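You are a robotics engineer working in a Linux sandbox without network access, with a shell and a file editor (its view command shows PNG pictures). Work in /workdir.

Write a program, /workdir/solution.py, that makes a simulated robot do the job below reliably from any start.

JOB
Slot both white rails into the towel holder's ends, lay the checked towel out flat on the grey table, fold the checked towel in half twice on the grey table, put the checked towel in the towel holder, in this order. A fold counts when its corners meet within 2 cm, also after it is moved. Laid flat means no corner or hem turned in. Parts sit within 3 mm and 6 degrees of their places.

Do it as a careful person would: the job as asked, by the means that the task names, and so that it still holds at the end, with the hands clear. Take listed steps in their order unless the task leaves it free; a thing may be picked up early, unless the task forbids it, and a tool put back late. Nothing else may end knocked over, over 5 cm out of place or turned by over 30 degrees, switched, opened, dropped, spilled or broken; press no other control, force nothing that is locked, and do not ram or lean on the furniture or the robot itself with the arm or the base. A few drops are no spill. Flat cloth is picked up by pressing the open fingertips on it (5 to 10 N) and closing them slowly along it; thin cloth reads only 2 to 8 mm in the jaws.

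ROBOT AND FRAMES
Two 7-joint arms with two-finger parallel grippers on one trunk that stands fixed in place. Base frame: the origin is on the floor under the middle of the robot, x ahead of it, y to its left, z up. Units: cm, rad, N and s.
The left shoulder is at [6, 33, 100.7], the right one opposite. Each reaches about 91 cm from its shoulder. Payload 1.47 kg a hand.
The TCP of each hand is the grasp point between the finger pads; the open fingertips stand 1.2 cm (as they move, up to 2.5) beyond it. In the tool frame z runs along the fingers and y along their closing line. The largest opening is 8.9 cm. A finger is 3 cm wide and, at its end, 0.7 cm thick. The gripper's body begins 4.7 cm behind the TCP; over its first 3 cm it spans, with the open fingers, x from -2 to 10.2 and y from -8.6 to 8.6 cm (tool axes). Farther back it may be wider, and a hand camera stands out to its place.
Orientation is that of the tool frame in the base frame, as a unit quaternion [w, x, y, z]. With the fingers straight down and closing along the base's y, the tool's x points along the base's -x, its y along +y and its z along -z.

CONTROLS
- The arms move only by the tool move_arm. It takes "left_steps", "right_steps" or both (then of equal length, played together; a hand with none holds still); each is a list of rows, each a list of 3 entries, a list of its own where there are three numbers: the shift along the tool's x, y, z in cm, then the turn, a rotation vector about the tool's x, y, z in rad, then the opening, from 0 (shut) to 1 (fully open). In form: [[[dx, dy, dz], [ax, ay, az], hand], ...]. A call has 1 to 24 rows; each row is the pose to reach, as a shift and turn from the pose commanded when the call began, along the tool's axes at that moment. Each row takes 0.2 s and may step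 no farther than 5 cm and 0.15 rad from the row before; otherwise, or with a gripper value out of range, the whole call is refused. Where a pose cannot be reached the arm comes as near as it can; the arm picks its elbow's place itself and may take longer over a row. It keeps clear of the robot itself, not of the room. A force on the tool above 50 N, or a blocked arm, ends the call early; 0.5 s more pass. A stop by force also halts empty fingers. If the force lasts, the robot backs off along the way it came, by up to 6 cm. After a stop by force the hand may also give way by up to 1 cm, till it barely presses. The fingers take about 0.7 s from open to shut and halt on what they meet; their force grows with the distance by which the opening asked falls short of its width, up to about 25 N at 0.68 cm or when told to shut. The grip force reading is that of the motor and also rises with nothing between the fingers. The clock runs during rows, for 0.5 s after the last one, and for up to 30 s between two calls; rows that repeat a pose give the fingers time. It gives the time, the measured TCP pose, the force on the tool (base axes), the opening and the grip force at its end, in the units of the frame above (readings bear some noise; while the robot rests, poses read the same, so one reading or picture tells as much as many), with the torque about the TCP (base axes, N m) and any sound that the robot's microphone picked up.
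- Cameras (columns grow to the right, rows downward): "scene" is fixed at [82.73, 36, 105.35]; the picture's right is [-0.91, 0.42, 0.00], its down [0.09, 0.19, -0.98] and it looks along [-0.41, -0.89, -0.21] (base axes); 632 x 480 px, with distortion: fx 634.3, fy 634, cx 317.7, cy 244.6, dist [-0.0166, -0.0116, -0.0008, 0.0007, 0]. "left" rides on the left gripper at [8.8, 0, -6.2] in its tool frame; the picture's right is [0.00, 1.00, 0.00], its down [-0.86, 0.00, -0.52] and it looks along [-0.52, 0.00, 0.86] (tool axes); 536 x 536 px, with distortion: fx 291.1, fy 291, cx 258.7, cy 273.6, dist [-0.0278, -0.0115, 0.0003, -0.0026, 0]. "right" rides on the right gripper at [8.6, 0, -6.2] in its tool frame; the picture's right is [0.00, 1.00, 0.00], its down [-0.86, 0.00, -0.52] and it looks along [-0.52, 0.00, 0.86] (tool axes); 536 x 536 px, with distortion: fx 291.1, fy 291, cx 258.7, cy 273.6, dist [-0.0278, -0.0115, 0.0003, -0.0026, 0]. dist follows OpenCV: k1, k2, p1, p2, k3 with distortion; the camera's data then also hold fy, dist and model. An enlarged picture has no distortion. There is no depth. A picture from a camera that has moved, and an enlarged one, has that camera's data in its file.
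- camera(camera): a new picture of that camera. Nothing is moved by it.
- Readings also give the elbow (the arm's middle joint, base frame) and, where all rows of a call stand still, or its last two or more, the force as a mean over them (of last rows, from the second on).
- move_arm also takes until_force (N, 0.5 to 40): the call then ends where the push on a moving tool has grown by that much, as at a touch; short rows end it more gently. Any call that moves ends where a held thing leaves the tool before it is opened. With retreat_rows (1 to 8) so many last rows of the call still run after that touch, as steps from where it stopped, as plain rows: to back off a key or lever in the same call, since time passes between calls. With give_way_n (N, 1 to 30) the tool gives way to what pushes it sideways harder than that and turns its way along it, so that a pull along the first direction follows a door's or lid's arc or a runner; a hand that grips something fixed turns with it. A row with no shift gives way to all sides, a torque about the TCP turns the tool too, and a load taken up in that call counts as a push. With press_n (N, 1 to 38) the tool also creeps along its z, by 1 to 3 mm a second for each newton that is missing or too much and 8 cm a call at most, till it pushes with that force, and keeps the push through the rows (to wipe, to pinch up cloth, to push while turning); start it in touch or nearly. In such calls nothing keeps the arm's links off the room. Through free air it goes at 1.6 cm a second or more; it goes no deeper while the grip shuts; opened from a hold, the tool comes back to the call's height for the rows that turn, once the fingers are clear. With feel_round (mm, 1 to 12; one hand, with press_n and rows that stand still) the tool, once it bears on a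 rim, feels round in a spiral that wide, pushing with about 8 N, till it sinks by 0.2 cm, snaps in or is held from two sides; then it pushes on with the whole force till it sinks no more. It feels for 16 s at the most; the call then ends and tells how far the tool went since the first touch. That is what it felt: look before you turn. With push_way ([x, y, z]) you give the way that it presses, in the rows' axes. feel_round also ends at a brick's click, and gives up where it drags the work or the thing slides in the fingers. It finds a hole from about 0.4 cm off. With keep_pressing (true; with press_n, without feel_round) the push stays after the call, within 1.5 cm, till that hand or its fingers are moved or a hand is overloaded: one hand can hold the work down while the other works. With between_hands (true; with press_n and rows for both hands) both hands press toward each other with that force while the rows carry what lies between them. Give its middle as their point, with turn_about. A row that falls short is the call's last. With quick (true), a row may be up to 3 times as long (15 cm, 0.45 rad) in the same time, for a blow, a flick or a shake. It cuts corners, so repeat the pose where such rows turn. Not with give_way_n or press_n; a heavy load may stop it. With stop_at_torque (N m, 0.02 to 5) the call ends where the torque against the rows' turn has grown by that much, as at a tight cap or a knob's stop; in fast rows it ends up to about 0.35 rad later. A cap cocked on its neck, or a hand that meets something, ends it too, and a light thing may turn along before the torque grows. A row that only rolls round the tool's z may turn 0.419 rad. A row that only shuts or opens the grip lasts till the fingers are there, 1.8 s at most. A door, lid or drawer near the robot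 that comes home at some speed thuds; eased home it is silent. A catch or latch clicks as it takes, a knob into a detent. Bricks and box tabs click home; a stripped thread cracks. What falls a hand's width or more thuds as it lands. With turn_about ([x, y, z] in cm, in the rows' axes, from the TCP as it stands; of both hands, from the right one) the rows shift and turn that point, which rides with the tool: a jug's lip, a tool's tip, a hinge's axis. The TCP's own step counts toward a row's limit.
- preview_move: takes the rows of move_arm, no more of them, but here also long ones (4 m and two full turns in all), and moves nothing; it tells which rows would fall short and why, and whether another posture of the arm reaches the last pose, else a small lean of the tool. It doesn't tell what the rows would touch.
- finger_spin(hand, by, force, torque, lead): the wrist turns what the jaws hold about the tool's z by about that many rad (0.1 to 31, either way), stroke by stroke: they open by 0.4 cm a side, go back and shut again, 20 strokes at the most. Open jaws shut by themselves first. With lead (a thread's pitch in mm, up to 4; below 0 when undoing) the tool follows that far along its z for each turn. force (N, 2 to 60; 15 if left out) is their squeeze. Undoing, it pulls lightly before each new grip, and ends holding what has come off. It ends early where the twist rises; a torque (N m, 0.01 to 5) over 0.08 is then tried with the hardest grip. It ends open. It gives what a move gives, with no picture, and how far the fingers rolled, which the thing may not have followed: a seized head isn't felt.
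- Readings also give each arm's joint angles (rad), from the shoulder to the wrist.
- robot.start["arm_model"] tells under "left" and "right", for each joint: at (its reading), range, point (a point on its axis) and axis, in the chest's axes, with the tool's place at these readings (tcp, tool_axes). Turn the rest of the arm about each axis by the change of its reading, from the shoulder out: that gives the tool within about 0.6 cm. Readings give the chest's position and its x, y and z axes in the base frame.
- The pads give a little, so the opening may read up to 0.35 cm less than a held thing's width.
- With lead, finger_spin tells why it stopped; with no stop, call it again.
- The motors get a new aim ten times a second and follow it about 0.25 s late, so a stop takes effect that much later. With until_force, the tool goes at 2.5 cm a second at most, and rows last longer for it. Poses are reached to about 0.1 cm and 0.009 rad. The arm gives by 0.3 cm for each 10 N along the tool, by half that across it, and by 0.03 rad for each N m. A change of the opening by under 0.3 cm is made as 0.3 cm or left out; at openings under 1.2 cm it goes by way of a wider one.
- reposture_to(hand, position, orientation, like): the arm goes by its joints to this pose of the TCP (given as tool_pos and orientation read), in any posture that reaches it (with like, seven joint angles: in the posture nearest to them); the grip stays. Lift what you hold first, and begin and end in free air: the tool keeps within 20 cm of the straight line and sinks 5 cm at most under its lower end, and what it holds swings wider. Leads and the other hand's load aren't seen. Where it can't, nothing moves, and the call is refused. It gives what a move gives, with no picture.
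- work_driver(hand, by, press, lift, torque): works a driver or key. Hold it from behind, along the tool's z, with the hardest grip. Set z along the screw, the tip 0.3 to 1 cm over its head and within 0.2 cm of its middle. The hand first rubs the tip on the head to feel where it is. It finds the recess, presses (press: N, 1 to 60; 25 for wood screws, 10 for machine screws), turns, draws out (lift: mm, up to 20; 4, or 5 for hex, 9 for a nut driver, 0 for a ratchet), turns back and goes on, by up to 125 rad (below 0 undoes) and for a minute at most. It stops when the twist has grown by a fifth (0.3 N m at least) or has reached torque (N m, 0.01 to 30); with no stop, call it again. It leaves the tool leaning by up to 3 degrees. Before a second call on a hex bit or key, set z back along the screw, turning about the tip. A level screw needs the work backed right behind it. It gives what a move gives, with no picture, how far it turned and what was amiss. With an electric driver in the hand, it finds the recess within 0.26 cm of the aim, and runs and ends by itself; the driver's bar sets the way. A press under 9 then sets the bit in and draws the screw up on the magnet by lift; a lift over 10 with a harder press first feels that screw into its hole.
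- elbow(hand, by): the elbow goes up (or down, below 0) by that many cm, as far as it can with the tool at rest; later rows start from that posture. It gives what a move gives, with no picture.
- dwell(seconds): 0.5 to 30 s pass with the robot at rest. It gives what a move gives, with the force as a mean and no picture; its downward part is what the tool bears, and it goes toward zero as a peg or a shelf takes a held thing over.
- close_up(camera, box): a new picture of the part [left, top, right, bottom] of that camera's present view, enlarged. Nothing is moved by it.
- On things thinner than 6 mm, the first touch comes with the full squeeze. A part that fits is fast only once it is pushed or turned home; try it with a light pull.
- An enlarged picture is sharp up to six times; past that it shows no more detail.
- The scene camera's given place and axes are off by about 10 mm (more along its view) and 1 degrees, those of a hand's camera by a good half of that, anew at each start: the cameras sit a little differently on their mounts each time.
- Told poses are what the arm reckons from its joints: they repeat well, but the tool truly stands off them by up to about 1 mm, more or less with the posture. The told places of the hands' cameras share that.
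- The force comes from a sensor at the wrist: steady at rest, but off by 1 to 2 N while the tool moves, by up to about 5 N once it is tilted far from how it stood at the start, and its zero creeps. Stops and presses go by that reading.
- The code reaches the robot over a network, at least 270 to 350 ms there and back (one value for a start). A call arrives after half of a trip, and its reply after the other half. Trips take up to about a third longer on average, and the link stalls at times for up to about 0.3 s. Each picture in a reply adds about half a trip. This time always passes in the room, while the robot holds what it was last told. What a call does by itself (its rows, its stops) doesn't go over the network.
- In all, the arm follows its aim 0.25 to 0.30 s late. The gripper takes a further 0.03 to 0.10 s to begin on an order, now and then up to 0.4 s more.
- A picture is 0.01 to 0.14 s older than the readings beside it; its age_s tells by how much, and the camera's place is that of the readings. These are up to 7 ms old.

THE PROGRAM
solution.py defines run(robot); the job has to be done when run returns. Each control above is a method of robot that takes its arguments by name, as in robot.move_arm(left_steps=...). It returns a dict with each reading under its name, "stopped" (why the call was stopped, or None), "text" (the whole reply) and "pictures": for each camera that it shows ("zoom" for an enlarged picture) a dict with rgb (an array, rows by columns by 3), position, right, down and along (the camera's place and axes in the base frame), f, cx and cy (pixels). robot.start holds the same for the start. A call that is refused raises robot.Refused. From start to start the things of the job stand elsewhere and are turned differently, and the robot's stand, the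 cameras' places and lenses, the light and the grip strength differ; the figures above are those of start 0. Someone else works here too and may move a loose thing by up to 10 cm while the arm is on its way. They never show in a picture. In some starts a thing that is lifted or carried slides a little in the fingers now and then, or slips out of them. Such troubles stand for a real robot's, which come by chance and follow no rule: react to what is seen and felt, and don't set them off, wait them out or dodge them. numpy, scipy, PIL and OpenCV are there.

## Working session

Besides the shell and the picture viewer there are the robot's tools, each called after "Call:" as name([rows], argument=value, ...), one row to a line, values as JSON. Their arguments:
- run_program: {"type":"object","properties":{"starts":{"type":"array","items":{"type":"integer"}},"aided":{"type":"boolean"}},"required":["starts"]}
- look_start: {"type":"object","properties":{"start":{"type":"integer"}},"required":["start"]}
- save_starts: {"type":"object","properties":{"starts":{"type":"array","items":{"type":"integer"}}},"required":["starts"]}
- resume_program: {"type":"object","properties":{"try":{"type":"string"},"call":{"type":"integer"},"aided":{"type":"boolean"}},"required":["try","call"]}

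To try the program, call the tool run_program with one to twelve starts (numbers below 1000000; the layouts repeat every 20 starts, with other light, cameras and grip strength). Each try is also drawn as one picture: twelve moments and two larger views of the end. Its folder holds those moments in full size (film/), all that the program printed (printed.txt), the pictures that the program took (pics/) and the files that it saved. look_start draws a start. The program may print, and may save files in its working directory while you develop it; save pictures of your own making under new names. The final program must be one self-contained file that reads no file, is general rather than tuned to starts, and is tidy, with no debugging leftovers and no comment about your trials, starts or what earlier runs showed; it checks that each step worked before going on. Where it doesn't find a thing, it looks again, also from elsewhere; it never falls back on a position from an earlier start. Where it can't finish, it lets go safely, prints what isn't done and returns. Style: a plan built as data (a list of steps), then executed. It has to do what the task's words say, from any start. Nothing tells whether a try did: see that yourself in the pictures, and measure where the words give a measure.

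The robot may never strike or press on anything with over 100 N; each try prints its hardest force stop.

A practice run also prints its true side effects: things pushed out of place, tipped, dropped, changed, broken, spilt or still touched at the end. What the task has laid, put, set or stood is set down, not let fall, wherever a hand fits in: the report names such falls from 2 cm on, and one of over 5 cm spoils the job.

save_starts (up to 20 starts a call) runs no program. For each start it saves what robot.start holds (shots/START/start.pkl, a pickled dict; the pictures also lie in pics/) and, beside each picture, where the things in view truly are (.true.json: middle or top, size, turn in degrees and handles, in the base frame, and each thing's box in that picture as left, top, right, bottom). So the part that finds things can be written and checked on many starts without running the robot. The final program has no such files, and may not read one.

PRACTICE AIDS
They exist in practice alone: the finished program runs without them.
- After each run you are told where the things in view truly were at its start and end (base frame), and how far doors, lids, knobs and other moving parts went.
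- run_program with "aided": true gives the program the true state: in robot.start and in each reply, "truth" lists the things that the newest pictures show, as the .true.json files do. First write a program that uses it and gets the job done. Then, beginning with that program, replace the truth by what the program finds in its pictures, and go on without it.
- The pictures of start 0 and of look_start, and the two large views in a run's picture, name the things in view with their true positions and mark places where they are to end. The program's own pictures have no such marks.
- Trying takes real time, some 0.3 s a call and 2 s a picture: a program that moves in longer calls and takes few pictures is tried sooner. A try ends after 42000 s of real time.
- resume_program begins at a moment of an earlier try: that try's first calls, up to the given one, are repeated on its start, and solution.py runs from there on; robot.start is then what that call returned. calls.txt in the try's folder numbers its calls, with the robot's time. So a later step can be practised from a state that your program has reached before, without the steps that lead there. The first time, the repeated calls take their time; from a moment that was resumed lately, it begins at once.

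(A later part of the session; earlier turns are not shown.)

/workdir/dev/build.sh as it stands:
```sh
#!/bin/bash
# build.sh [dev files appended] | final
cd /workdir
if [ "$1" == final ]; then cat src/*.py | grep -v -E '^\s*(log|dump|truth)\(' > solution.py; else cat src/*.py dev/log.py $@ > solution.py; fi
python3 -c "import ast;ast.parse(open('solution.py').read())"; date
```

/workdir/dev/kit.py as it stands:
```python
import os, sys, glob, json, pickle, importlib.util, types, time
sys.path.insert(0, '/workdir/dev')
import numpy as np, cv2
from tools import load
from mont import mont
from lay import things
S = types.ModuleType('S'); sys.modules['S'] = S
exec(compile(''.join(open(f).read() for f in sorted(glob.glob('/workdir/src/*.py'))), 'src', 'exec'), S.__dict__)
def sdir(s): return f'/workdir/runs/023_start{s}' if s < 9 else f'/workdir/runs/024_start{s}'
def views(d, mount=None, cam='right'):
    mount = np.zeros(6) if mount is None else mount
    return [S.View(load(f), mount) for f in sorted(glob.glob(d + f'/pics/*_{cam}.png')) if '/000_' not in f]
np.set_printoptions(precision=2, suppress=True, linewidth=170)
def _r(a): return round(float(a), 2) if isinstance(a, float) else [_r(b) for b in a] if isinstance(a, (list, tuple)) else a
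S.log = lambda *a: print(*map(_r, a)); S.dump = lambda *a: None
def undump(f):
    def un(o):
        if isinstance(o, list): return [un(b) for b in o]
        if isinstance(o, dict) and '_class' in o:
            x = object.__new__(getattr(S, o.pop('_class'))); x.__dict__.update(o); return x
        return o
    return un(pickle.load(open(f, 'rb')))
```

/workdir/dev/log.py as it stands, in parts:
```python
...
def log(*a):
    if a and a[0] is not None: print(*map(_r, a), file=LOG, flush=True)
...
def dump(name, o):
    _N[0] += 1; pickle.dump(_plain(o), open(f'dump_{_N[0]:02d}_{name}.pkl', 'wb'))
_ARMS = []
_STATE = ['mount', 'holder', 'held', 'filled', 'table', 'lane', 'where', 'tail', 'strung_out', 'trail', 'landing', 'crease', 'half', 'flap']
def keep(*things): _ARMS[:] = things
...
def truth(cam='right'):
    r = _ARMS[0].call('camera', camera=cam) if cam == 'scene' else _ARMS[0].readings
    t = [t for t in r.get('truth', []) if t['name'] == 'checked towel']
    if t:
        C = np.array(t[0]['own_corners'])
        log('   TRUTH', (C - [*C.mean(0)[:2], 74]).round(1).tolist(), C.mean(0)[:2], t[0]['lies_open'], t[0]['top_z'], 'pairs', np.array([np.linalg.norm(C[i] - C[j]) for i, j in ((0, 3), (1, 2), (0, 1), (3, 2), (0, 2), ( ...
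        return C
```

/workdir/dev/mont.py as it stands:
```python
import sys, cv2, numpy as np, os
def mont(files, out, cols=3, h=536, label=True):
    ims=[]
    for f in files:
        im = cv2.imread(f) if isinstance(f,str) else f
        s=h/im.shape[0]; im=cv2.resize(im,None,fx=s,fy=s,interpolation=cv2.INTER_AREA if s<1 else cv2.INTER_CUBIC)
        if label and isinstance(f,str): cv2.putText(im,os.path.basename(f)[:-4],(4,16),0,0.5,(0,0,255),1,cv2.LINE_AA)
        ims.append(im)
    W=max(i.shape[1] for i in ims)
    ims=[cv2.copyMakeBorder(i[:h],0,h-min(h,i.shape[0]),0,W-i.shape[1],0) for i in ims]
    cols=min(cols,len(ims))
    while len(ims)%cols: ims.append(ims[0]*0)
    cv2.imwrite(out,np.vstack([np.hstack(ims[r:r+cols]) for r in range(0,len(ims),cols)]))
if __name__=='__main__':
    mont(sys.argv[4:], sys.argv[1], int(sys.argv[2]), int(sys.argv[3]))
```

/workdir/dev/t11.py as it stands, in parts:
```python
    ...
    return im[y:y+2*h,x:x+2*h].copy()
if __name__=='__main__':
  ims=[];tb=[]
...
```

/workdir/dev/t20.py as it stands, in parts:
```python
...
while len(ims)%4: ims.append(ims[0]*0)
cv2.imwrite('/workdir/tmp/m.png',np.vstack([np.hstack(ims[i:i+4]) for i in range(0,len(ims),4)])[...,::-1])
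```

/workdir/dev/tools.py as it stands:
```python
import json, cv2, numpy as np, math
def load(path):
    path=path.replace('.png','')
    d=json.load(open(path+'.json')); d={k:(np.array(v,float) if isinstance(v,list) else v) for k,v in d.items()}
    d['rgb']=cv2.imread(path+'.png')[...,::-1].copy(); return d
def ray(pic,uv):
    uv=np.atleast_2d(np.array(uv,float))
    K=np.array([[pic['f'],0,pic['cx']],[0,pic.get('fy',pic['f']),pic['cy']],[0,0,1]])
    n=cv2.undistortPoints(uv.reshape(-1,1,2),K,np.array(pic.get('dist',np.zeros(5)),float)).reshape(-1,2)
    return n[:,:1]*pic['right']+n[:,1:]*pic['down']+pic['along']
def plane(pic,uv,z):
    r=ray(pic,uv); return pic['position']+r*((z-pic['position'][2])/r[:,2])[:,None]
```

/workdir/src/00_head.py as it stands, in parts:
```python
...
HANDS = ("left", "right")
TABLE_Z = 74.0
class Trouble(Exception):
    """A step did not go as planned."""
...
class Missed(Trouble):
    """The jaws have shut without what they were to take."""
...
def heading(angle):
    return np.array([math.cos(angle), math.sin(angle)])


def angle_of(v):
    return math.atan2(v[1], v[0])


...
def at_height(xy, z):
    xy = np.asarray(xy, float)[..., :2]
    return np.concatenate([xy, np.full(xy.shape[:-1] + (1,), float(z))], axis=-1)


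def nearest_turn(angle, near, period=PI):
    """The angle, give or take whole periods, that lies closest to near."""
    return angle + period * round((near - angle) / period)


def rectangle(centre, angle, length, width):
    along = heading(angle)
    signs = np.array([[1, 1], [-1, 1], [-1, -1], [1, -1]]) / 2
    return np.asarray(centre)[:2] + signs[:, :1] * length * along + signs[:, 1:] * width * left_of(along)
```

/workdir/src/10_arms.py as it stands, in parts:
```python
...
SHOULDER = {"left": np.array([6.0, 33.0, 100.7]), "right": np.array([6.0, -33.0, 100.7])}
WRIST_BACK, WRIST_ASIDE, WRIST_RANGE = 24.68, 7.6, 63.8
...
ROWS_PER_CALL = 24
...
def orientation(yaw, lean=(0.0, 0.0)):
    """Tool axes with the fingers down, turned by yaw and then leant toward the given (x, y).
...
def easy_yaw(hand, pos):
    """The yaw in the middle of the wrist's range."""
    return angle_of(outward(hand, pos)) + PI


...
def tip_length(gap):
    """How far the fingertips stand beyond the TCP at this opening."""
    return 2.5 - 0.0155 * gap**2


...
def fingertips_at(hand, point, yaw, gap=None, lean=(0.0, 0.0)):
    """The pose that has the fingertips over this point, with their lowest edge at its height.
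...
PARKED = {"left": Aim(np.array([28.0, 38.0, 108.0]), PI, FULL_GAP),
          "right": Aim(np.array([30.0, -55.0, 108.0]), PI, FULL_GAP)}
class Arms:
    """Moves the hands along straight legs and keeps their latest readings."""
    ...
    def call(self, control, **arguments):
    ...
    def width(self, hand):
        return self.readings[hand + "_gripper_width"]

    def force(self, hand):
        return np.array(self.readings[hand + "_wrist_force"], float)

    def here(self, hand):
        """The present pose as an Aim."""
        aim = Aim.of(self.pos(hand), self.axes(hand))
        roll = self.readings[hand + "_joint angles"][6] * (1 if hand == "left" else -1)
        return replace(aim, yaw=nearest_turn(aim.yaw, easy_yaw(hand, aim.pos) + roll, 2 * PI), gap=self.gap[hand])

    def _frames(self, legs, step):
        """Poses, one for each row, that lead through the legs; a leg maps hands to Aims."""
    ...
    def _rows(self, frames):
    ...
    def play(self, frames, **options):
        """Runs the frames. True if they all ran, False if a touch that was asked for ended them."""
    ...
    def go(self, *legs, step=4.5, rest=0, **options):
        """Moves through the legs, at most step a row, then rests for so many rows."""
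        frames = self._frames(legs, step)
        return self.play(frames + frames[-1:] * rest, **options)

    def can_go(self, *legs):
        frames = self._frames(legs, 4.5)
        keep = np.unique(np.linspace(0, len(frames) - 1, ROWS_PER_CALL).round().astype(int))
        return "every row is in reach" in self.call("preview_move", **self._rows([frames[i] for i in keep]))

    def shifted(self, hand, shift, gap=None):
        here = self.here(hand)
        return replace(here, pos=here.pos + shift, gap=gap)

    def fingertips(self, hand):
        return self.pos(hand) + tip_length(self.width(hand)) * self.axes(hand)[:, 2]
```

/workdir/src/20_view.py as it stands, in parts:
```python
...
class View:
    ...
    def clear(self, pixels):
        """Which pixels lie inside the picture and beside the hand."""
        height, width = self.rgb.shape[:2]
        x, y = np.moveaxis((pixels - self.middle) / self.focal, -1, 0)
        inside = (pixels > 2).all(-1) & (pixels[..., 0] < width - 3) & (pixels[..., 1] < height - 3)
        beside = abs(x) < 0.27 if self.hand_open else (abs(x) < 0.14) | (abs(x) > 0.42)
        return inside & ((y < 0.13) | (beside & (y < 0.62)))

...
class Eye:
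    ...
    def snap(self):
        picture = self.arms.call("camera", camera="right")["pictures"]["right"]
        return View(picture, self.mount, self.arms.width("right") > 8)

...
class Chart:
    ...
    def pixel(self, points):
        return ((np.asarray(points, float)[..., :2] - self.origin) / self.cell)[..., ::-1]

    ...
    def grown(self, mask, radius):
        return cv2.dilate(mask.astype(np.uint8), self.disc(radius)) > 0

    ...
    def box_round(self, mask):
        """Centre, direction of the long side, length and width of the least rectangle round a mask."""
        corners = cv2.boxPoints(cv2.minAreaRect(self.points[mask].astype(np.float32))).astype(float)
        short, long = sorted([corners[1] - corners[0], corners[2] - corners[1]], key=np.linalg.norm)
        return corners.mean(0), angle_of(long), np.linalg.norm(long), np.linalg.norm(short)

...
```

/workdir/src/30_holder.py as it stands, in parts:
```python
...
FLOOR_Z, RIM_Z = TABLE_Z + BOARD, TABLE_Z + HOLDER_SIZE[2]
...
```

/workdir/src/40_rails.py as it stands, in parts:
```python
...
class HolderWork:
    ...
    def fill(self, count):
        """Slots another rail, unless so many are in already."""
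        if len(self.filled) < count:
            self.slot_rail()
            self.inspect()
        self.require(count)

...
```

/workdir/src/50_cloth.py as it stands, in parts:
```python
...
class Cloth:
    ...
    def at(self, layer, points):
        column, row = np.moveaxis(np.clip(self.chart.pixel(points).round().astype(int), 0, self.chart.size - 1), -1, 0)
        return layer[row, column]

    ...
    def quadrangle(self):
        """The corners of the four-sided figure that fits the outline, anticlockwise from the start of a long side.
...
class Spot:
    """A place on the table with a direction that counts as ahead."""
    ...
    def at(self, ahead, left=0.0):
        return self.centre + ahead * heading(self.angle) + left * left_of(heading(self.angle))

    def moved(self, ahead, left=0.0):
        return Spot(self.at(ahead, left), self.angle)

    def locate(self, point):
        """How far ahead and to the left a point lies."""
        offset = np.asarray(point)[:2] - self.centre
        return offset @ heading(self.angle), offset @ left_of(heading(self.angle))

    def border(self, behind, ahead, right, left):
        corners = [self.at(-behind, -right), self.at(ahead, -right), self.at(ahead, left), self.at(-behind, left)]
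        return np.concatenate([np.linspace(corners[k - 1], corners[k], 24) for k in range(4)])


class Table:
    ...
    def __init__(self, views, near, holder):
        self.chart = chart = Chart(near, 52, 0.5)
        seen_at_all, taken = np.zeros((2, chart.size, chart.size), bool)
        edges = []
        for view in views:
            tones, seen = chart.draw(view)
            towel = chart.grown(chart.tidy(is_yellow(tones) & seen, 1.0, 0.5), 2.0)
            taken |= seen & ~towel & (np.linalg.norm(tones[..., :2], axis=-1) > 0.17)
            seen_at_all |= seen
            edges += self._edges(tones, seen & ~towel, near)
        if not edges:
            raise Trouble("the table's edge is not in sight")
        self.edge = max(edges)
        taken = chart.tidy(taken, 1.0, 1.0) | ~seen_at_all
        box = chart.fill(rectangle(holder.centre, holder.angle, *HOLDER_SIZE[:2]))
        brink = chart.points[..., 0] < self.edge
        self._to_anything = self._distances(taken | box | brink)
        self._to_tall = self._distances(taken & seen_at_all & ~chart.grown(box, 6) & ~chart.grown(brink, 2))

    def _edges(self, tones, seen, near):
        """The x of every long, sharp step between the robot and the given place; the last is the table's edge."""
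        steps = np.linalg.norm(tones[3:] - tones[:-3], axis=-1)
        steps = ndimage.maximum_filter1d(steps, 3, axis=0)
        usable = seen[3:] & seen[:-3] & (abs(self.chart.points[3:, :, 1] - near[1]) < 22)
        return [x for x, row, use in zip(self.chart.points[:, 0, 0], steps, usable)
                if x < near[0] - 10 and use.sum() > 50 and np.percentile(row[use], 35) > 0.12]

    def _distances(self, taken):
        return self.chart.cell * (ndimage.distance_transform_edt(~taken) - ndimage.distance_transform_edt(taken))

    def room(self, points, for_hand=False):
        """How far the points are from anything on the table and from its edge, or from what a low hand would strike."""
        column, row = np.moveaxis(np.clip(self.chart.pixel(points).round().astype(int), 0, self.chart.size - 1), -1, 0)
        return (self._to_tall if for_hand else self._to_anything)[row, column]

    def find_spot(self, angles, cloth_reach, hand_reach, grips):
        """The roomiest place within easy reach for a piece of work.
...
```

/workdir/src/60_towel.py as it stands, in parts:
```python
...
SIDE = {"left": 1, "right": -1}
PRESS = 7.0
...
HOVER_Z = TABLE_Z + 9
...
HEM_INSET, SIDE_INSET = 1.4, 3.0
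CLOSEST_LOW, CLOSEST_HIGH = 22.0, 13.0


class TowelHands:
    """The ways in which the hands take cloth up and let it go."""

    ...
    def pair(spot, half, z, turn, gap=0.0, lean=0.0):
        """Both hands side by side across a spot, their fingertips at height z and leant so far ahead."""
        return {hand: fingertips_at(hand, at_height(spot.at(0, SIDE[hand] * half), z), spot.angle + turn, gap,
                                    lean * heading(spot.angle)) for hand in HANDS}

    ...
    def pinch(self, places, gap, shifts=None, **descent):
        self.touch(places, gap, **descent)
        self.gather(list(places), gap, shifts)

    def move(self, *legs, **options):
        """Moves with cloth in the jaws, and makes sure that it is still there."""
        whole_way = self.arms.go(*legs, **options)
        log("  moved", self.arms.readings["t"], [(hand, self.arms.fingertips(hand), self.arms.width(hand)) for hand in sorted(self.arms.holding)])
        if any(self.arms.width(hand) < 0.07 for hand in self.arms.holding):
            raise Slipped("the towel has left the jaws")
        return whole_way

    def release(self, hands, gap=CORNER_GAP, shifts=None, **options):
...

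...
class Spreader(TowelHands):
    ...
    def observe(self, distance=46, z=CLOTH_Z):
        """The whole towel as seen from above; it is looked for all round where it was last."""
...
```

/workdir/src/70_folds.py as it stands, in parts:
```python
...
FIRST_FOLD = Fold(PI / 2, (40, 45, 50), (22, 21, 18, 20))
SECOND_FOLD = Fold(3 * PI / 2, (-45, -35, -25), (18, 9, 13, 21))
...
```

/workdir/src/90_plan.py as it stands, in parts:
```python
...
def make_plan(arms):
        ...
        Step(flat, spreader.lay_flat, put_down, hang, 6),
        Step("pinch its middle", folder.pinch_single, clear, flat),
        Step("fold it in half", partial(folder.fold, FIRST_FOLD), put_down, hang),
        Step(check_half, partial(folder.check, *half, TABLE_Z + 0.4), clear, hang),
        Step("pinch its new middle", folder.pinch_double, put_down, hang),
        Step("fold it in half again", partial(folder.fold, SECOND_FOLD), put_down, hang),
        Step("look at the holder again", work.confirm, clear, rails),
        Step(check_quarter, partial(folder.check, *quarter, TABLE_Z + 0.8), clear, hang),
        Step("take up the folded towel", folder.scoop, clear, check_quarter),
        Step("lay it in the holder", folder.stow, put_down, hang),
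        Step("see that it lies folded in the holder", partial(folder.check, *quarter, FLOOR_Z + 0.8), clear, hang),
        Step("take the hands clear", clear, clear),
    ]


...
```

```bash
cd /workdir
python3 - <<'E'
import re
p='/workdir/src/50_cloth.py'; s=open(p).read()
a=s.index("        self._to_anything = self._distances(taken | box | brink)")
b=s.index("    def _edges(self")
s=s[:a]+'''        tall = taken & seen_at_all & ~chart.grown(box, 6) & ~chart.grown(brink, 2)
        self._to = {"anything": self._distances(taken | box | brink), "low things": self._distances(tall | box),
                    "tall things": self._distances(tall)}

'''+s[b:]
a=s.index("    def room(self, points")
s=s[:a]+'''    def room(self, points, to="anything"):
        """How far the points are from things on the table; "anything" takes in the table's edge."""
        column, row = np.moveaxis(np.clip(self.chart.pixel(points).round().astype(int), 0, self.chart.size - 1), -1, 0)
        return self._to[to][row, column]

    def spots(self, turns, zones, spans):
        """Places for a piece of work, the best first, each well apart from the ones before.

        turns is the range of their direction, against the mean direction of the two arms. Each zone names what
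        to keep clear of, by how much, and how far the work extends behind, ahead, to the right and to the left.
        Each span names a point of the robot, a point ahead and to the left of the spot, and a range of distances.
        """
        centres = self.chart.points[::2, ::2].reshape(-1, 2)
        centres = centres[self.room(centres) > 8]
        natural = np.mean([np.arctan2(*(centres - SHOULDER[hand][:2]).T[::-1]) for hand in HANDS], axis=0)
        angles, costs = np.radians(np.arange(-60, 61, 4)), []
        for angle in angles:
            spot = Spot(np.zeros(2), angle)
            cost = 60 * excess(angle - natural, *turns)**2 + 3 * (angle - natural - np.mean(turns))**2
            for to, wanted, extent in zones:
                cost += 16 * np.maximum(1 - self.room(centres[:, None] + spot.border(*extent), to).min(1) / wanted, 0)**2
            for anchor, point, least, most in spans:
                cost += excess(np.linalg.norm(centres + spot.at(*point) - anchor[:2], axis=1), least, most)**2 / 6
            costs.append(cost)
        costs = np.array(costs)
        for _ in range(12):
            k, j = np.unravel_index(costs.argmin(), costs.shape)
            log("spot", centres[j], math.degrees(angles[k]), float(costs[k, j]), [float(self.room(Spot(centres[j], angles[k]).border(*extent), to).min()) for to, _, extent in zones], np.array([np.linalg.norm(Spot(centres[j], angles[k]).at(*point) - anchor[:2]) for anchor, point, _, _ in spans]).round())
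            yield Spot(centres[j], angles[k])
            costs[np.hypot(30 * (angles[:, None] - angles[k]), np.linalg.norm(centres - centres[j], axis=1)) < 4] = np.inf


'''
open(p,'w').write(s)
p='/workdir/src/00_head.py'; s=open(p).read()
s=s.replace('''def rectangle(centre''','''def excess(value, least, most):
    """How far a value lies outside a range."""
    return abs(value - np.clip(value, least, most))


def rectangle(centre''')
open(p,'w').write(s)
E
cat > dev/t22.py <<'E'
from kit import *
import math
PI=math.pi
def tables():
    seen={}
    for d in sorted(glob.glob('/workdir/runs/0[345][0-9]_start*')):
        fs=sorted(glob.glob(d+'/state_*.pkl'))
        if not fs: continue
        st=undump(fs[-1])
        t=st[2].get('table')
        if t is None or not hasattr(t,'_to_tall'): continue
        if isinstance(t.chart,dict):
            c=object.__new__(S.Chart); c.__dict__.update(t.chart); t.chart=c
        H=st[1]['holder']
        if isinstance(H,dict):
            h=object.__new__(S.Body); h.__dict__.update(H); H=h
        box=t.chart.fill(S.rectangle(H.centre,H.angle,34,23))
        t._to={'anything':t._to_anything,'tall things':t._to_tall,'low things':np.minimum(t._to_tall,t._distances(box))}
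        seen[int(d.split('start')[1])%20]=t
    return dict(sorted(seen.items()))
def undump(f):
    def un(o):
        if isinstance(o, list): return [un(b) for b in o]
        if isinstance(o, dict):
            o={k:un(v) for k,v in o.items()}
            if '_class' in o:
                x = object.__new__(getattr(S, o.pop('_class'))); x.__dict__.update(o); return x
        return o
    return un(pickle.load(open(f, 'rb')))
if __name__=='__main__':
  ims=[]
  for k,t in tables().items():
    im=np.stack([np.clip(t._to['anything']*60,0,255),np.clip(t._to['low things']*60,0,255),np.clip(t._to['tall things']*60,0,255)],-1).astype(np.uint8)
    im=cv2.resize(im,None,fx=2,fy=2).copy()
    P=lambda p:np.int32(t.chart.pixel(p)*2)
    print('layout',k)
    for (name,job),(L,W),col in zip(S.__dict__['_JOBS'].items() if '_JOBS' in S.__dict__ else dict(lane=S.LANE,f1=S.FIRST_FOLD.landing,f2=S.SECOND_FOLD.landing).items(),((46.5,33.2),(23.2,33.2),(16.6,23.2)),((0,160,0),(0,0,255),(255,0,0))):
        t0=time.time(); sp=next(t.spots(*job))
        cv2.polylines(im,[P(S.rectangle(sp.centre,sp.angle,L,W))],True,col,1); cv2.line(im,tuple(P(sp.centre).tolist()),tuple(P(sp.at(8)).tolist()),col)
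    im=im[::-1,::-1].copy(); cv2.putText(im,str(k),(3,20),0,.7,(0,200,0),2); ims.append(im)
  mont(ims,'/workdir/tmp/m.png',6,300)
E
grep -n "find_spot\|for_hand" src/*
```

```text
src/60_towel.py:102:        self.lane = self.table.find_spot(np.radians(np.arange(-24, 25, 4)), (24, 24, 17, 17), (9, 33, 21, 21),
src/60_towel.py:141:            tight = 1 - self.table.room(Spot(point, yaw).border(10.5, 4, 7.5, 7.5), for_hand=True).min()
src/70_folds.py:63:        self.landing = self.spreader.table.find_spot(
```

```bash
cd /workdir; python3 - <<'E'
p='/workdir/src/50_cloth.py'; s=open(p).read()
s=s.replace("cost += 16 * np.maximum","cost += 40 * np.maximum")
open(p,'w').write(s)
p='/workdir/src/60_towel.py'; s=open(p).read()
s=s.replace('''CLOSEST_LOW, CLOSEST_HIGH = 22.0, 13.0
''','''CLOSEST_LOW, CLOSEST_HIGH = 22.0, 13.0
Needs = collections.namedtuple("Needs", "turns zones spans")
LANE = Needs((-0.05, 0.55), (("anything", 7, (24, 24, 17, 17)), ("tall things", 3, (9, 33, 21, 21))),
             ((SHOULDER["left"], (22, 12), 46, 72), (SHOULDER["right"], (22, -12), 46, 72)))
''')
s=s.replace('''        self.lane = self.table.find_spot(np.radians(np.arange(-24, 25, 4)), (24, 24, 17, 17), (9, 33, 21, 21),
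                                         ((22, 12), (22, -12)))
''','''        self.lane = next(self.table.spots(*LANE))
''')
s=s.replace("7.5, 7.5), for_hand=True)","7.5, 7.5), \"tall things\")")
open(p,'w').write(s)
E
cat > src/70_folds.py <<'E'
# ---------------------------------------------------------------- folding and stowing the towel

CREASE_GAP, CREASE_INSET = 4.8, 1.8
RIDGE_LIFT = 4.0
SCOOP_DEPTH, SCOOP_OUTSIDE, SCOOP_TILT = 4.4, 1.5, 0.06
BRUSH = 7.0
TRY = {"yaw": 0.0, "lean": 0.35, "gap": 4.8, "brush": 7.0, "stow_lean": 0.45}


@dataclass
class Fold:
    """How a fold is made: the hands pinch the crease at both ends, lift it and lay it down toward the robot.

    turn is the hands' yaw against the way ahead; landing tells what the place needs where the towel is laid.
    """
    turn: float
    landing: Needs


FIRST_FOLD = Fold(PI / 2, Needs(
    (0.65, 1.05),
    (("anything", 3.5, (12, 15, 17, 17)), ("low things", 2, (18, 0, 18, 17)), ("tall things", 2, (22, 20, 25, 17))),
    ((SHOULDER["left"], (10, 0), 40, 67), (SHOULDER["right"], (-10, 0), 34, 67), (SHOULDER["right"], (-19, 15), 28, 99),
     (np.zeros(2), (-19, 15), 28, 99), (SHOULDER["left"], (19, 15), 40, 72), (SHOULDER["right"], (19, -15), 40, 72))))
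SECOND_FOLD = Fold(3 * PI / 2, Needs(
    (-0.35, 0.1),
    (("anything", 5, (9, 12, 14, 12)), ("low things", 2, (16, 0, 13, 13)), ("tall things", 2, (19, 9, 13, 21))),
    ((SHOULDER["left"], (15, 10), 40, 68), (SHOULDER["right"], (15, -10), 40, 68), (SHOULDER["left"], (-8, 10), 44, 99),
     (SHOULDER["right"], (-8, -10), 38, 99), (np.zeros(2), (-8, 0), 38, 99))))


class Folder(TowelHands):
    """Folds the flat towel twice and carries it to the holder."""

    def __init__(self, arms, spreader, work):
        super().__init__(arms)
        self.spreader, self.work = spreader, work
        self.landing = self.crease = self.half = self.flap = self.turn = None

    def find_crease(self, fold, skew=0.0):
        """Finds the line that halves the towel's long sides; gives where the hands are to pinch it, along those sides."""
        corners = self.spreader.cloth.quadrangle()[0]
        ends, sides = (corners[[0, 2]] + corners[[1, 3]]) / 2, corners[[0, 3]] - corners[[1, 2]]
        self.crease = Spot(ends.mean(0), nearest_turn(angle_of(ends[1] - ends[0]) - PI / 2, 0))
        self.half = np.linalg.norm(ends[1] - ends[0]) / 2 - CREASE_INSET
        self.flap = np.linalg.norm(sides, axis=1).mean() / 2
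        self.turn = fold.turn + nearest_turn(angle_of(sides.sum(0)) - self.crease.angle, 0) + skew
        log("crease", self.crease.centre, math.degrees(self.crease.angle), "skew", 1000 * (self.turn - fold.turn - skew), 1000 * skew)
        self.arms.go(self.pair(self.crease, self.half + 4, HOVER_Z + 12, self.turn, CREASE_GAP))
        return {hand: (self.crease.at(0, SIDE[hand] * self.half), self.crease.angle + self.turn) for hand in HANDS}

    def pinch_single(self):
        self.pinch(self.find_crease(FIRST_FOLD, TRY["yaw"]), CREASE_GAP)
        truth('scene')

    def pinch_double(self):
        """Raises a ridge in both layers from the edge where they are joined, and then pinches it at the hems."""
        places = self.find_crease(SECOND_FOLD)
        self.pinch({"right": places["right"]}, CREASE_GAP)
        span = 2 * self.half - 3
        lifted = self.crease.at(0, span - math.sqrt(span**2 - RIDGE_LIFT**2) - self.half)
        self.move({"right": fingertips_at("right", at_height(lifted, TABLE_Z + 0.3 + RIDGE_LIFT), places["right"][1], 0.0)}, step=1.4)
        self.pinch({"left": places["left"]}, TRY["gap"])
        truth('scene')

    def fold_path(self, landing):
        """The legs that carry the hanging towel to a landing, and those that brush it down there."""
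        crease, drop, lean = self.crease, self.flap - 1.2, TRY["lean"]

        def at(spot, height, lean=0.0):
            return self.pair(spot, self.half, TABLE_Z + height, self.turn, 0.0, lean)

        end = landing.moved(-drop / 2)
        start = end.moved(drop + BRUSH + 1)
        way = [Spot(crease.centre + share * (start.centre - crease.centre), crease.angle + share * (start.angle - crease.angle))
               for share in np.linspace(0, 1, 5)]
        return ([at(spot, drop + 4) for spot in way],
                [at(end.moved(drop + BRUSH), drop + 1.2), at(end.moved(drop - 4), drop - 3.5, lean / 3),
                 at(end.moved(3), 3, lean), at(end, 1, lean)])

    def fold(self, fold):
        """Lifts the pinched crease and lays the towel down at the best place that the arms can follow it to."""
        landings = list(self.spreader.table.spots(*fold.landing))
        self.landing = next((spot for spot in landings if self.arms.can_go(*sum(self.fold_path(spot), []))), landings[0])
        log("landing", self.landing.centre, math.degrees(self.landing.angle))
        carry, brush = self.fold_path(self.landing)
        self.move(carry[0], step=2.5)
        truth('scene')
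        self.move(*carry[1:], step=2, rest=3)
        truth('scene')
        self.move(*brush, step=2)
        self.withdraw(HANDS)
        self.spreader.where = self.landing.centre

    def withdraw(self, hands, gap=1.6):
        """Opens the jaws a little and draws the fingers back off the cloth."""
        arms = self.arms
        arms.holding.clear()
        arms.go({hand: arms.shifted(hand, 0, gap) for hand in hands})
        with contextlib.suppress(OutOfReach):
            arms.go({hand: arms.shifted(hand, -6 * arms.axes(hand)[:, 2]) for hand in hands}, step=1)
            arms.go({hand: fingertips_at(hand, at_height(arms.fingertips(hand), HOVER_Z + 8), arms.here(hand).yaw, gap) for hand in hands})

    def check(self, length, width, z):
        cloth = self.spreader.observe(36, z)
        corners, stray = cloth.quadrangle()
        sides = np.linalg.norm(corners - np.roll(corners, -1, 0), axis=1)
        box = cloth.chart.box_round(cloth.mask)
        log("folded", sides, stray, box[2:], corners.ravel())
        truth()
        if stray > 3 or box[2] > length + 3 or box[3] > width + 3:
            raise Trouble("the towel's corners do not meet")

    def closed_edge(self):
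        """The middle of the folded towel's short edge where all layers are joined, facing inward, and the towel's length."""
        corners = self.spreader.cloth.quadrangle()[0]
        ends = sorted((corners[[1, 3]] + corners[[2, 0]]) / 2, key=lambda end: self.landing.locate(end)[1])
        return Spot(ends[0], angle_of(ends[1] - ends[0])), np.linalg.norm(ends[1] - ends[0])

    def stow_path(self, turn, angle):
        """The legs that lift the folded towel, carry it over the holder and brush it down in there, pointing this way."""
        edge, length = self.closed_edge()
        drop, brush, lean = length - SCOOP_DEPTH, TRY["brush"], TRY["stow_lean"]
        end = Spot(self.work.holder.centre[:2], angle).moved(SCOOP_DEPTH - length / 2)

        def at(spot, z, lean=0.0):
            return {"right": fingertips_at("right", at_height(spot.centre, z), spot.angle + turn, 0.0, lean * heading(spot.angle))}

        return ([at(edge.moved(SCOOP_DEPTH + 4), TABLE_Z + 9), at(edge.moved(length - 2), RIM_Z + drop + 5)],
                [at(end.moved(drop + brush), RIM_Z + drop + 5)],
                [at(end.moved(drop + brush), FLOOR_Z + drop + 0.5 * brush + 0.5), at(end.moved(drop - 4), FLOOR_Z + drop - 2, lean / 3),
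                 at(end.moved(3), FLOOR_Z + 3.8, lean), at(end, FLOOR_Z + 1.8, lean)])

    def choose_stow(self):
        """The hand's yaw against the towel's length, and the way the towel is to point in the holder."""
        edge, holder, ways = self.closed_edge()[0], self.work.holder, []
        for turn, angle in itertools.product((PI / 2, -PI / 2), (holder.angle, holder.angle + PI)):
            aims = [leg["right"] for part in self.stow_path(turn, angle) for leg in part]
            twist = max(abs(nearest_turn(aim.yaw - easy_yaw("right", aim.pos), 0, 2 * PI)) for aim in aims)
            spans = [np.linalg.norm((aim.pos - WRIST_BACK * orientation(aim.yaw, aim.lean)[:, 2] - SHOULDER["right"])[:2]) for aim in aims[2:]]
            tight = 1 - self.spreader.table.room(Spot(edge.centre, edge.angle + turn).border(10.5, 4, 9, 9), "tall things").min()
            ways.append((twist**2 + 20 * max(twist - 2.3, 0) + excess(np.array(spans), 32, 62).max()**2 / 30 + 3 * max(tight, 0), turn, angle))
        log("stow ways", ways)
        return min(ways)[1:]

    def scoop(self, turn):
        """Gathers all layers at the closed edge into the right hand: one finger pins them, the other comes from outside."""
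        arms, gap, edge = self.arms, SCOOP_DEPTH + SCOOP_OUTSIDE, self.closed_edge()[0]
        inward, point = heading(edge.angle), edge.at(SCOOP_DEPTH - gap / 2)
        for z, step in ((HOVER_Z, 4.5), (TABLE_Z + 0.7, 1.2)):
            arms.go({"right": fingertips_at("right", at_height(point, z), edge.angle + turn, gap, SCOOP_TILT * inward)}, step=step, rest=1)
        arms.play([{"right": (arms.pos("right"), arms.axes("right"), gap)}] * 4, press_n=PRESS)
        pos, axes = arms.pos("right"), arms.axes("right")
        arms.play([{"right": (pos + at_height(inward * (gap - max(now, 0.8)) / 2, tip_length(now) - tip_length(gap)), axes, now)}
                   for now in [*np.linspace(gap, 1.4, 11)[1:], 0.0]], press_n=PRESS)
        log("scoop", arms.fingertips("right"), arms.width("right"))
        truth('scene')
        if arms.width("right") < 0.44:
            self.release(["right"], gap, {"right": -gap / 2 * inward})
            raise Missed("the jaws did not catch all layers of the folded towel")
        arms.holding.add("right")

    def take_packet(self):
        self.way = self.choose_stow()
        self.scoop(self.way[0])

    def stow(self):
        lift, carry, brush = self.stow_path(*self.way)
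        self.move(*lift, step=2)
        truth('scene')
        self.move(*carry, step=2.5, rest=3)
        truth('scene')
        dump("carry", (self.spreader.eye.snap(), self.work.holder))
        self.move(*brush, step=2)
        truth('scene')
        log("stow force", self.arms.force("right"))
        self.withdraw(["right"], 2.5)
        self.spreader.where = self.work.holder.centre[:2]


E
sed -i 's/folder.scoop, clear/folder.take_packet, clear/' src/90_plan.py
sed -i "s/'half', 'flap'\]/'half', 'flap', 'turn', 'way']/" dev/log.py
cd dev; time python3 t22.py | sed 's/array//g; s/[][()]//g; s/,//g' | tr -s ' '
```

```text
layout 0
spot 58. -11.24 0.0 15.7 5.5 3.0 81. 75.
spot 51. -13.24 28.0 0.25 4.0 2.5 2.0 68. 39. 32. 29. 60. 71.
spot 50. -10.24 0.0 0.37 11.0 10.0 2.0 68. 60. 49. 38. 43.
layout 1
spot 49. -17.48 0.0 3.4 6.5 2.5 76. 65.
spot 48. -16.48 24.0 0.71 4.0 2.5 2.92 68. 35. 29. 27. 60. 66.
spot 50. -16.48 4.0 3.93 11.0 10.0 2.0 70. 60. 53. 37. 45.
layout 2
spot 53. -11.63 -8.0 22.36 3.0 2.55 79. 67.
spot 49. -7.63 56.0 0.98 4.5 2.0 2.06 58. 41. 27. 30. 44. 74.
spot 50. -10.63 -4.0 0.33 5.52 6.5 2.0 69. 59. 49. 38. 43.
layout 3
spot 51. -10.84 4.0 28.51 1.58 2.0 73. 69.
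spot 49. -9.84 12.0 6.88 3.0 2.0 2.55 67. 39. 40. 27. 63. 66.
spot 50. -9.84 -4.0 0.59 4.5 7.43 2.0 69. 60. 49. 38. 43.
layout 5
spot 58. -10.42 -8.0 31.54 3.5 2.5 83. 73.
spot 52. -5.42 60.0 6.66 3.0 2.0 4.27 59. 45. 30. 33. 45. 78.
spot 49. -5.42 -12.0 0.0 9.0 12.09 4.03 68. 57. 46. 38. 41.
layout 6
spot 48. -8.87 -4.0 33.54 0.71 2.5 72. 64.
spot 45. -5.87 4.0 18.03 2.92 1.8 3.0 62. 39. 45. 26. 61. 61.
spot 51. -8.87 -8.0 2.36 4.0 4.92 2.0 70. 60. 49. 39. 44.
layout 7
spot 58. -11.07 0.0 48.17 0.5 3.0 81. 75.
spot 54. -7.07 20.0 3.46 3.35 2.5 3.81 68. 45. 42. 31. 64. 73.
spot 52. -1.07 -8.0 0.0 7.5 15.69 6.32 68. 63. 46. 43. 44.
layout 8
spot 60. 4.28 -12.0 69.94 -0.5 2.0 81. 76.
spot 52. 12.28 16.0 25.25 3.0 2.55 4.61 58. 56. 59. 37. 60. 77.
spot 54. 8.28 -8.0 0.07 5.0 6.0 7.16 66. 68. 44. 51. 47.
layout 9
spot 48. -8.09 -4.0 5.22 4.5 3.0 72. 64.
spot 54. -12.09 60.0 5.58 6.5 2.06 2.0 64. 45. 28. 38. 49. 77.
spot 50. -8.09 -4.0 0.09 7.65 8.56 2.5 68. 60. 48. 39. 43.
layout 10
spot 53. -17.4 0.0 11.04 5.5 2.5 79. 69.
spot 50. -11.4 40.0 0.0 6.5 4.47 5.32 64. 39. 29. 29. 53. 72.
spot 49. -6.4 -12.0 0.0 10.69 12.73 2.24 68. 57. 47. 38. 41.
layout 11
spot 57. -20.58 0.0 29.31 4.5 3.0 84. 73.
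spot 51. -12.58 32.0 0.04 3.5 8.0 2.24 67. 40. 31. 29. 58. 71.
spot 48. -5.58 -4.0 0.07 4.92 16.49 6.0 65. 59. 45. 38. 40.
layout 12
spot 56. 1.65 0.0 13.33 3.5 3.0 75. 75.
spot 50. 3.65 28.0 5.79 3.0 2.0 4.27 58. 48. 46. 27. 54. 75.
spot 54. 3.65 -4.0 0.0 7.76 11.05 6.04 67. 67. 45. 48. 46.
layout 13
spot 43. -25.34 0.0 60.08 -0.71 1.5 75. 59.
spot 45. -22.34 0.0 21.84 2.5 1.5 2.5 74. 31. 33. 27. 71. 58.
spot 52. -24.34 8.0 24.22 3.5 2.5 1.5 75. 62. 61. 40. 51.
layout 14
spot 56. 3.2 -8.0 5.33 6.5 3.64 76. 73.
spot 47. 6.2 28.0 5.97 4.53 2.24 2.12 55. 47. 47. 25. 51. 74.
spot 52. -0.8 -8.0 0.0 5.0 5.85 10.59 67. 63. 46. 44. 44.
layout 17
spot 47. -7.95 0.0 9.6 4.5 2.0 69. 64.
spot 53. -3.95 20.0 4.43 3.61 2.5 3.64 66. 46. 44. 30. 62. 73.
spot 50. -8.95 -4.0 0.11 5.5 7.5 2.5 68. 60. 48. 38. 43.
layout 19
spot 56. -0.7 -8.0 11.74 4.61 2.5 78. 72.
spot 53. -3.7 52.0 8.01 4.61 1.8 2.0 60. 46. 33. 31. 49. 79.
spot 51. -0.7 -8.0 0.0 6.52 7.5 2.06 66. 62. 45. 43. 43.
real	1m0.655s
user	0m47.774s
sys	0m10.841s
```

View /workdir/tmp/m.png

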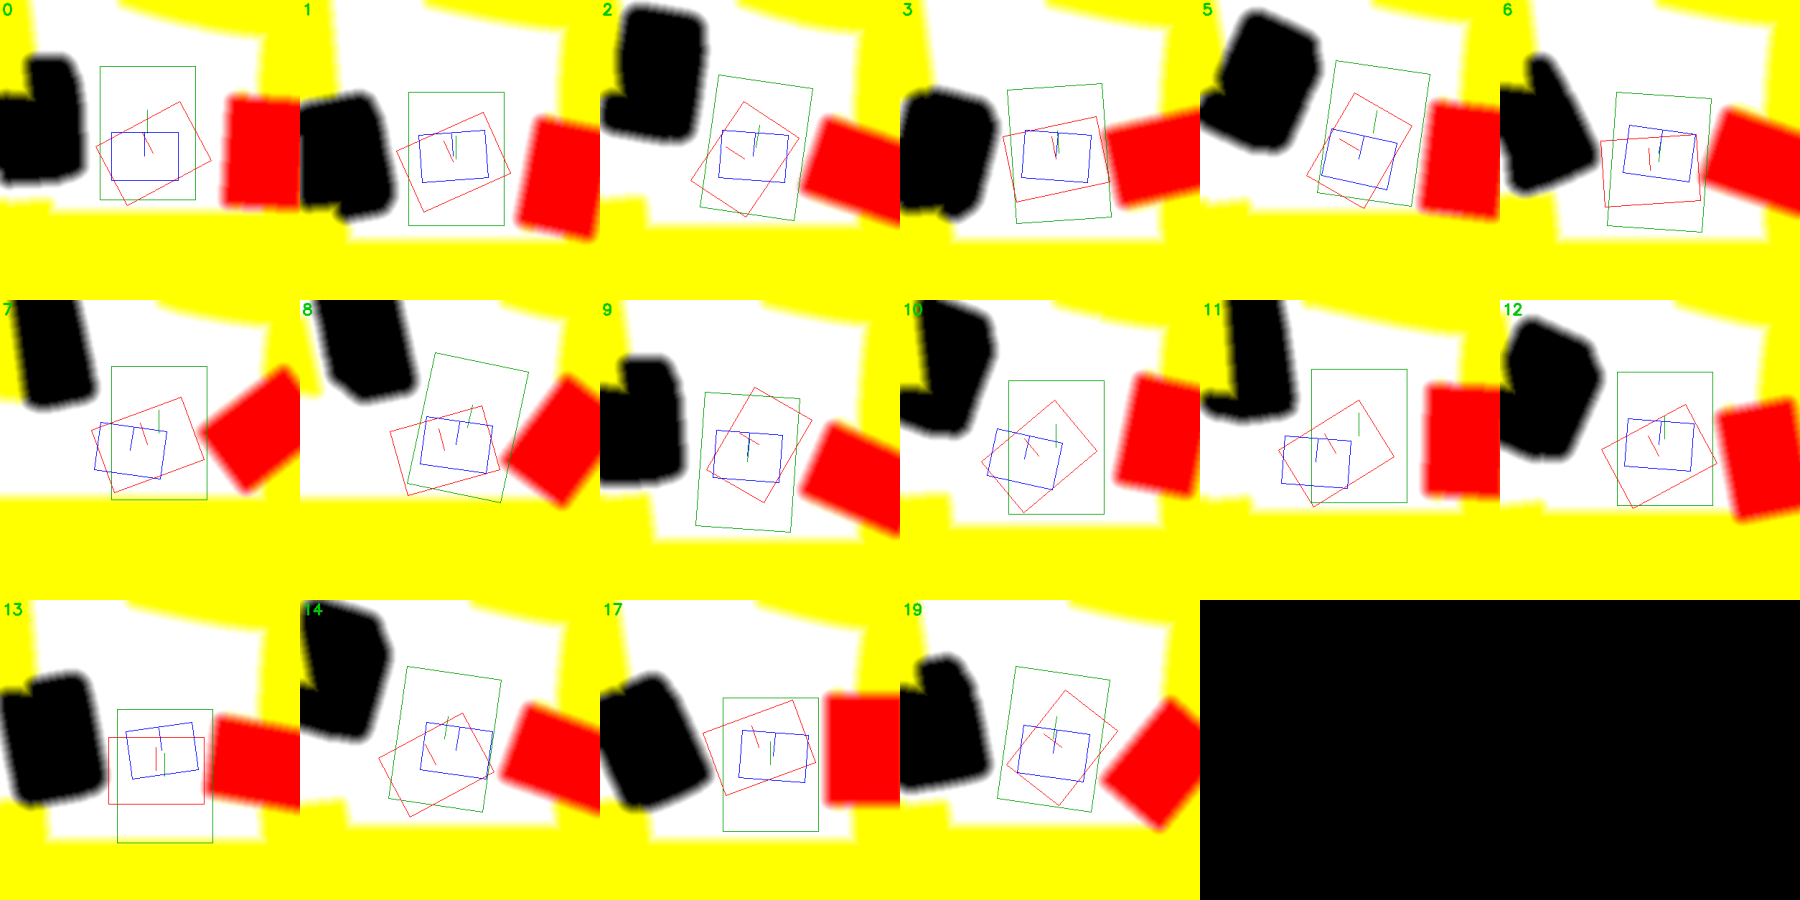

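```bash
cd /workdir; cat > dev/k1.py <<'E'
def run(robot):
    arms = Arms(robot); plan = make_plan(arms); fo = _ARMS[4]
    arms.go(PARKED)
    def why(*legs):
        frames = arms._frames(legs, 4.5)
        keep = np.unique(np.linspace(0, len(frames) - 1, ROWS_PER_CALL).round().astype(int))
        try: r = arms.call("preview_move", **arms._rows([frames[i] for i in keep]))
        except Trouble as t: return 'R'
        if "every row is in reach" in r: return '.'
        t = r['text']; seen.add(t[:400]) if len(seen) < 12 else 0
        return ('M' if 'other arm' in t else 'J' if 'joint' in t else 'B' if 'body' in t or 'itself' in t else 'x')
    seen = set()
    angles = range(-70, 71, 10)
    for x, y in itertools.product((46, 54), (-24, -16, -8, 4)):
        row = ''
        for a in angles:
            L = Spot(np.array([x, y], float), math.radians(a))
            c = Spot(L.centre, L.angle - math.copysign(PI / 2, a + 15))
            row += why(fo.pair(c, 13.8, HOVER_Z + 12, 3 * PI / 2, 4.8), fo.pair(c, 9.8, HOVER_Z, 3 * PI / 2, 4.8), fo.pair(c, 9.8, TABLE_Z, 3 * PI / 2, 4.8), fo.pair(c, 9.8, TABLE_Z + 20, 3 * PI / 2, 4.8))
        log('fold2', x, y, row)
    fo.crease, fo.half, fo.flap, fo.turn = Spot(np.array([52., -10]), 0.0), 14.8, 23.2, PI / 2
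    arms.go(fo.pair(fo.crease, 14.8, HOVER_Z + 12, PI / 2, 4.8))
    for x, y in itertools.product((46, 54), (-24, -16, -8, 4)):
        row = ''
        for a in angles:
            row += why(*sum(fo.fold_path(Spot(np.array([x, y], float), math.radians(a))), []))
        log('fold1', x, y, row)
    for t in seen: log(t)
E
bash dev/build.sh dev/k1.py
```

```text
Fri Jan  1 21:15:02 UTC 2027
```

Call:
run_program(starts=[0], aided=true)

```text
start 0: the program ran to its end; ended at 107 s after 242 calls; force stops 0; side effects: none; picture: runs/052_start0/film.png
truly, at the start (base frame, cm): towel holder middle [51.0, -52.3, 76.5], turned -93.0 degrees; white rail middle [51.2, -48.7, 76.9], turned -3.0 degrees; white rail middle [50.8, -55.9, 76.9], turned -3.0 degrees; checked towel middle [56.0, -15.2, 76.3], its own corners [[46.2, -16.8, 74.1], [52.9, -24.6, 74.9], [69.2, -6.7, 74.1], [50.2, -18.6, 78.7]], 18% lying open; grey table top [68.5, -28.0, 74.0], turned 90.0 degrees; laundry tub middle [60.1, 22.3, 78.2], turned -87.0 degrees
truly, at the end (base frame, cm): towel holder middle [51.0, -52.3, 76.5], turned -93.0 degrees; white rail middle [51.2, -48.7, 76.9], turned -3.0 degrees; white rail middle [50.8, -55.9, 76.9], turned -3.0 degrees; checked towel middle [56.0, -15.2, 76.3], its own corners [[46.2, -16.8, 74.1], [52.9, -24.6, 74.9], [69.2, -6.7, 74.1], [50.2, -18.6, 78.7]], 18% lying open; grey table top [68.5, -28.0, 74.0], turned 90.0 degrees; laundry tub middle [60.1, 22.3, 78.2], turned -87.0 degrees
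```

```bash
cd /workdir; echo "           -70..70"; cat runs/052_start0/log.txt | cut -c1-420
```

```text
           -70..70
fold2 46 -24 ...JBJM........
fold2 46 -16 ....BJ.........
fold2 46 -8 ...............
fold2 46 4 ...............
fold2 54 -24 ...JJJMMM......
fold2 54 -16 .....JM........
fold2 54 -8 ...............
fold2 54 4 ...............
fold1 46 -24 BBBJJ......MMMM
fold1 46 -16 BBBBB..........
fold1 46 -8 JBB.BB.........
fold1 46 4 BJBB...........
fold1 54 -24 Bxxx...........
fold1 54 -16 BB.............
fold1 54 -8 JBJ............
fold1 54 4 JJB............
left hand would fall short: row 17, 18 (row 17: the arm would meet the other arm; short by 1.2 cm and 0.035 rad; another posture of the arm reaches the last pose)
right hand would fall short: row 17, 18 (row 17: the arm would meet the other arm; short by 0.9 cm and 0.0 rad; another posture of the arm reaches the last pose)
left hand would fall short: row 16 (row 16: joint 7 at its end (1 is at the shoulder); short by 0.1 cm and 0.087 rad; another posture of the arm reaches the last pose)
left hand would fall short: row 15, 16, 17, 24 (row 15: joint 7 at its end (1 is at the shoulder); short by 0.1 cm and 0.209 rad; another posture of the arm reaches the last pose)
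left hand would fall short: row 16, 17, 18, 19, 20, 21, 22, 23, 24 (row 16: joint 7 at its end (1 is at the shoulder); short by 0.2 cm and 0.279 rad; another posture of the arm reaches the last pose)
left hand would fall short: row 16, 17, 18 (row 16: joint 7 at its end (1 is at the shoulder); short by 0.1 cm and 0.14 rad; another posture of the arm reaches the last pose)
left hand would fall short: row 15, 16 (row 15: joint 7 at its end (1 is at the shoulder); short by 0.1 cm and 0.087 rad; another posture of the arm reaches the last pose)
left hand would fall short: row 17 (row 17: the arm would meet the other arm; short by 0.9 cm and 0.017 rad; another posture of the arm reaches the last pose)
left hand would fall short: row 17, 18, 19 (row 17: the arm would meet the other arm; short by 1.3 cm and 0.035 rad; another posture of the arm reaches the last pose)
right hand would fall short: row 18 (row 18: the arm would meet the other arm; short by 3.3 cm and 0.0 rad; another posture of the arm reaches the last pose)
left hand would fall short: row 16, 17, 18, 19, 20, 21, 22, 23, 24 (row 16: joint 7 at its end (1 is at the shoulder); short by 0.2 cm and 0.314 rad; another posture of the arm reaches the last pose)
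left hand would fall short: row 15, 16 (row 15: the arm would meet the robot's body; short by 0.0 cm and 0.087 rad; another posture of the arm reaches the last pose)
left hand would fall short: row 15, 16, 17 (row 15: the arm would meet the robot's body; short by 0.2 cm and 0.244 rad; another posture of the arm reaches the last pose)
left hand would fall short: row 17, 18 (row 17: the arm would meet the other arm; short by 1.9 cm and 0.087 rad; another posture of the arm reaches the last pose)
right hand would fall short: row 17, 18 (row 17: the arm would meet the other arm; short by 1.4 cm and 0.0 rad; another posture of the arm reaches the last pose)
```

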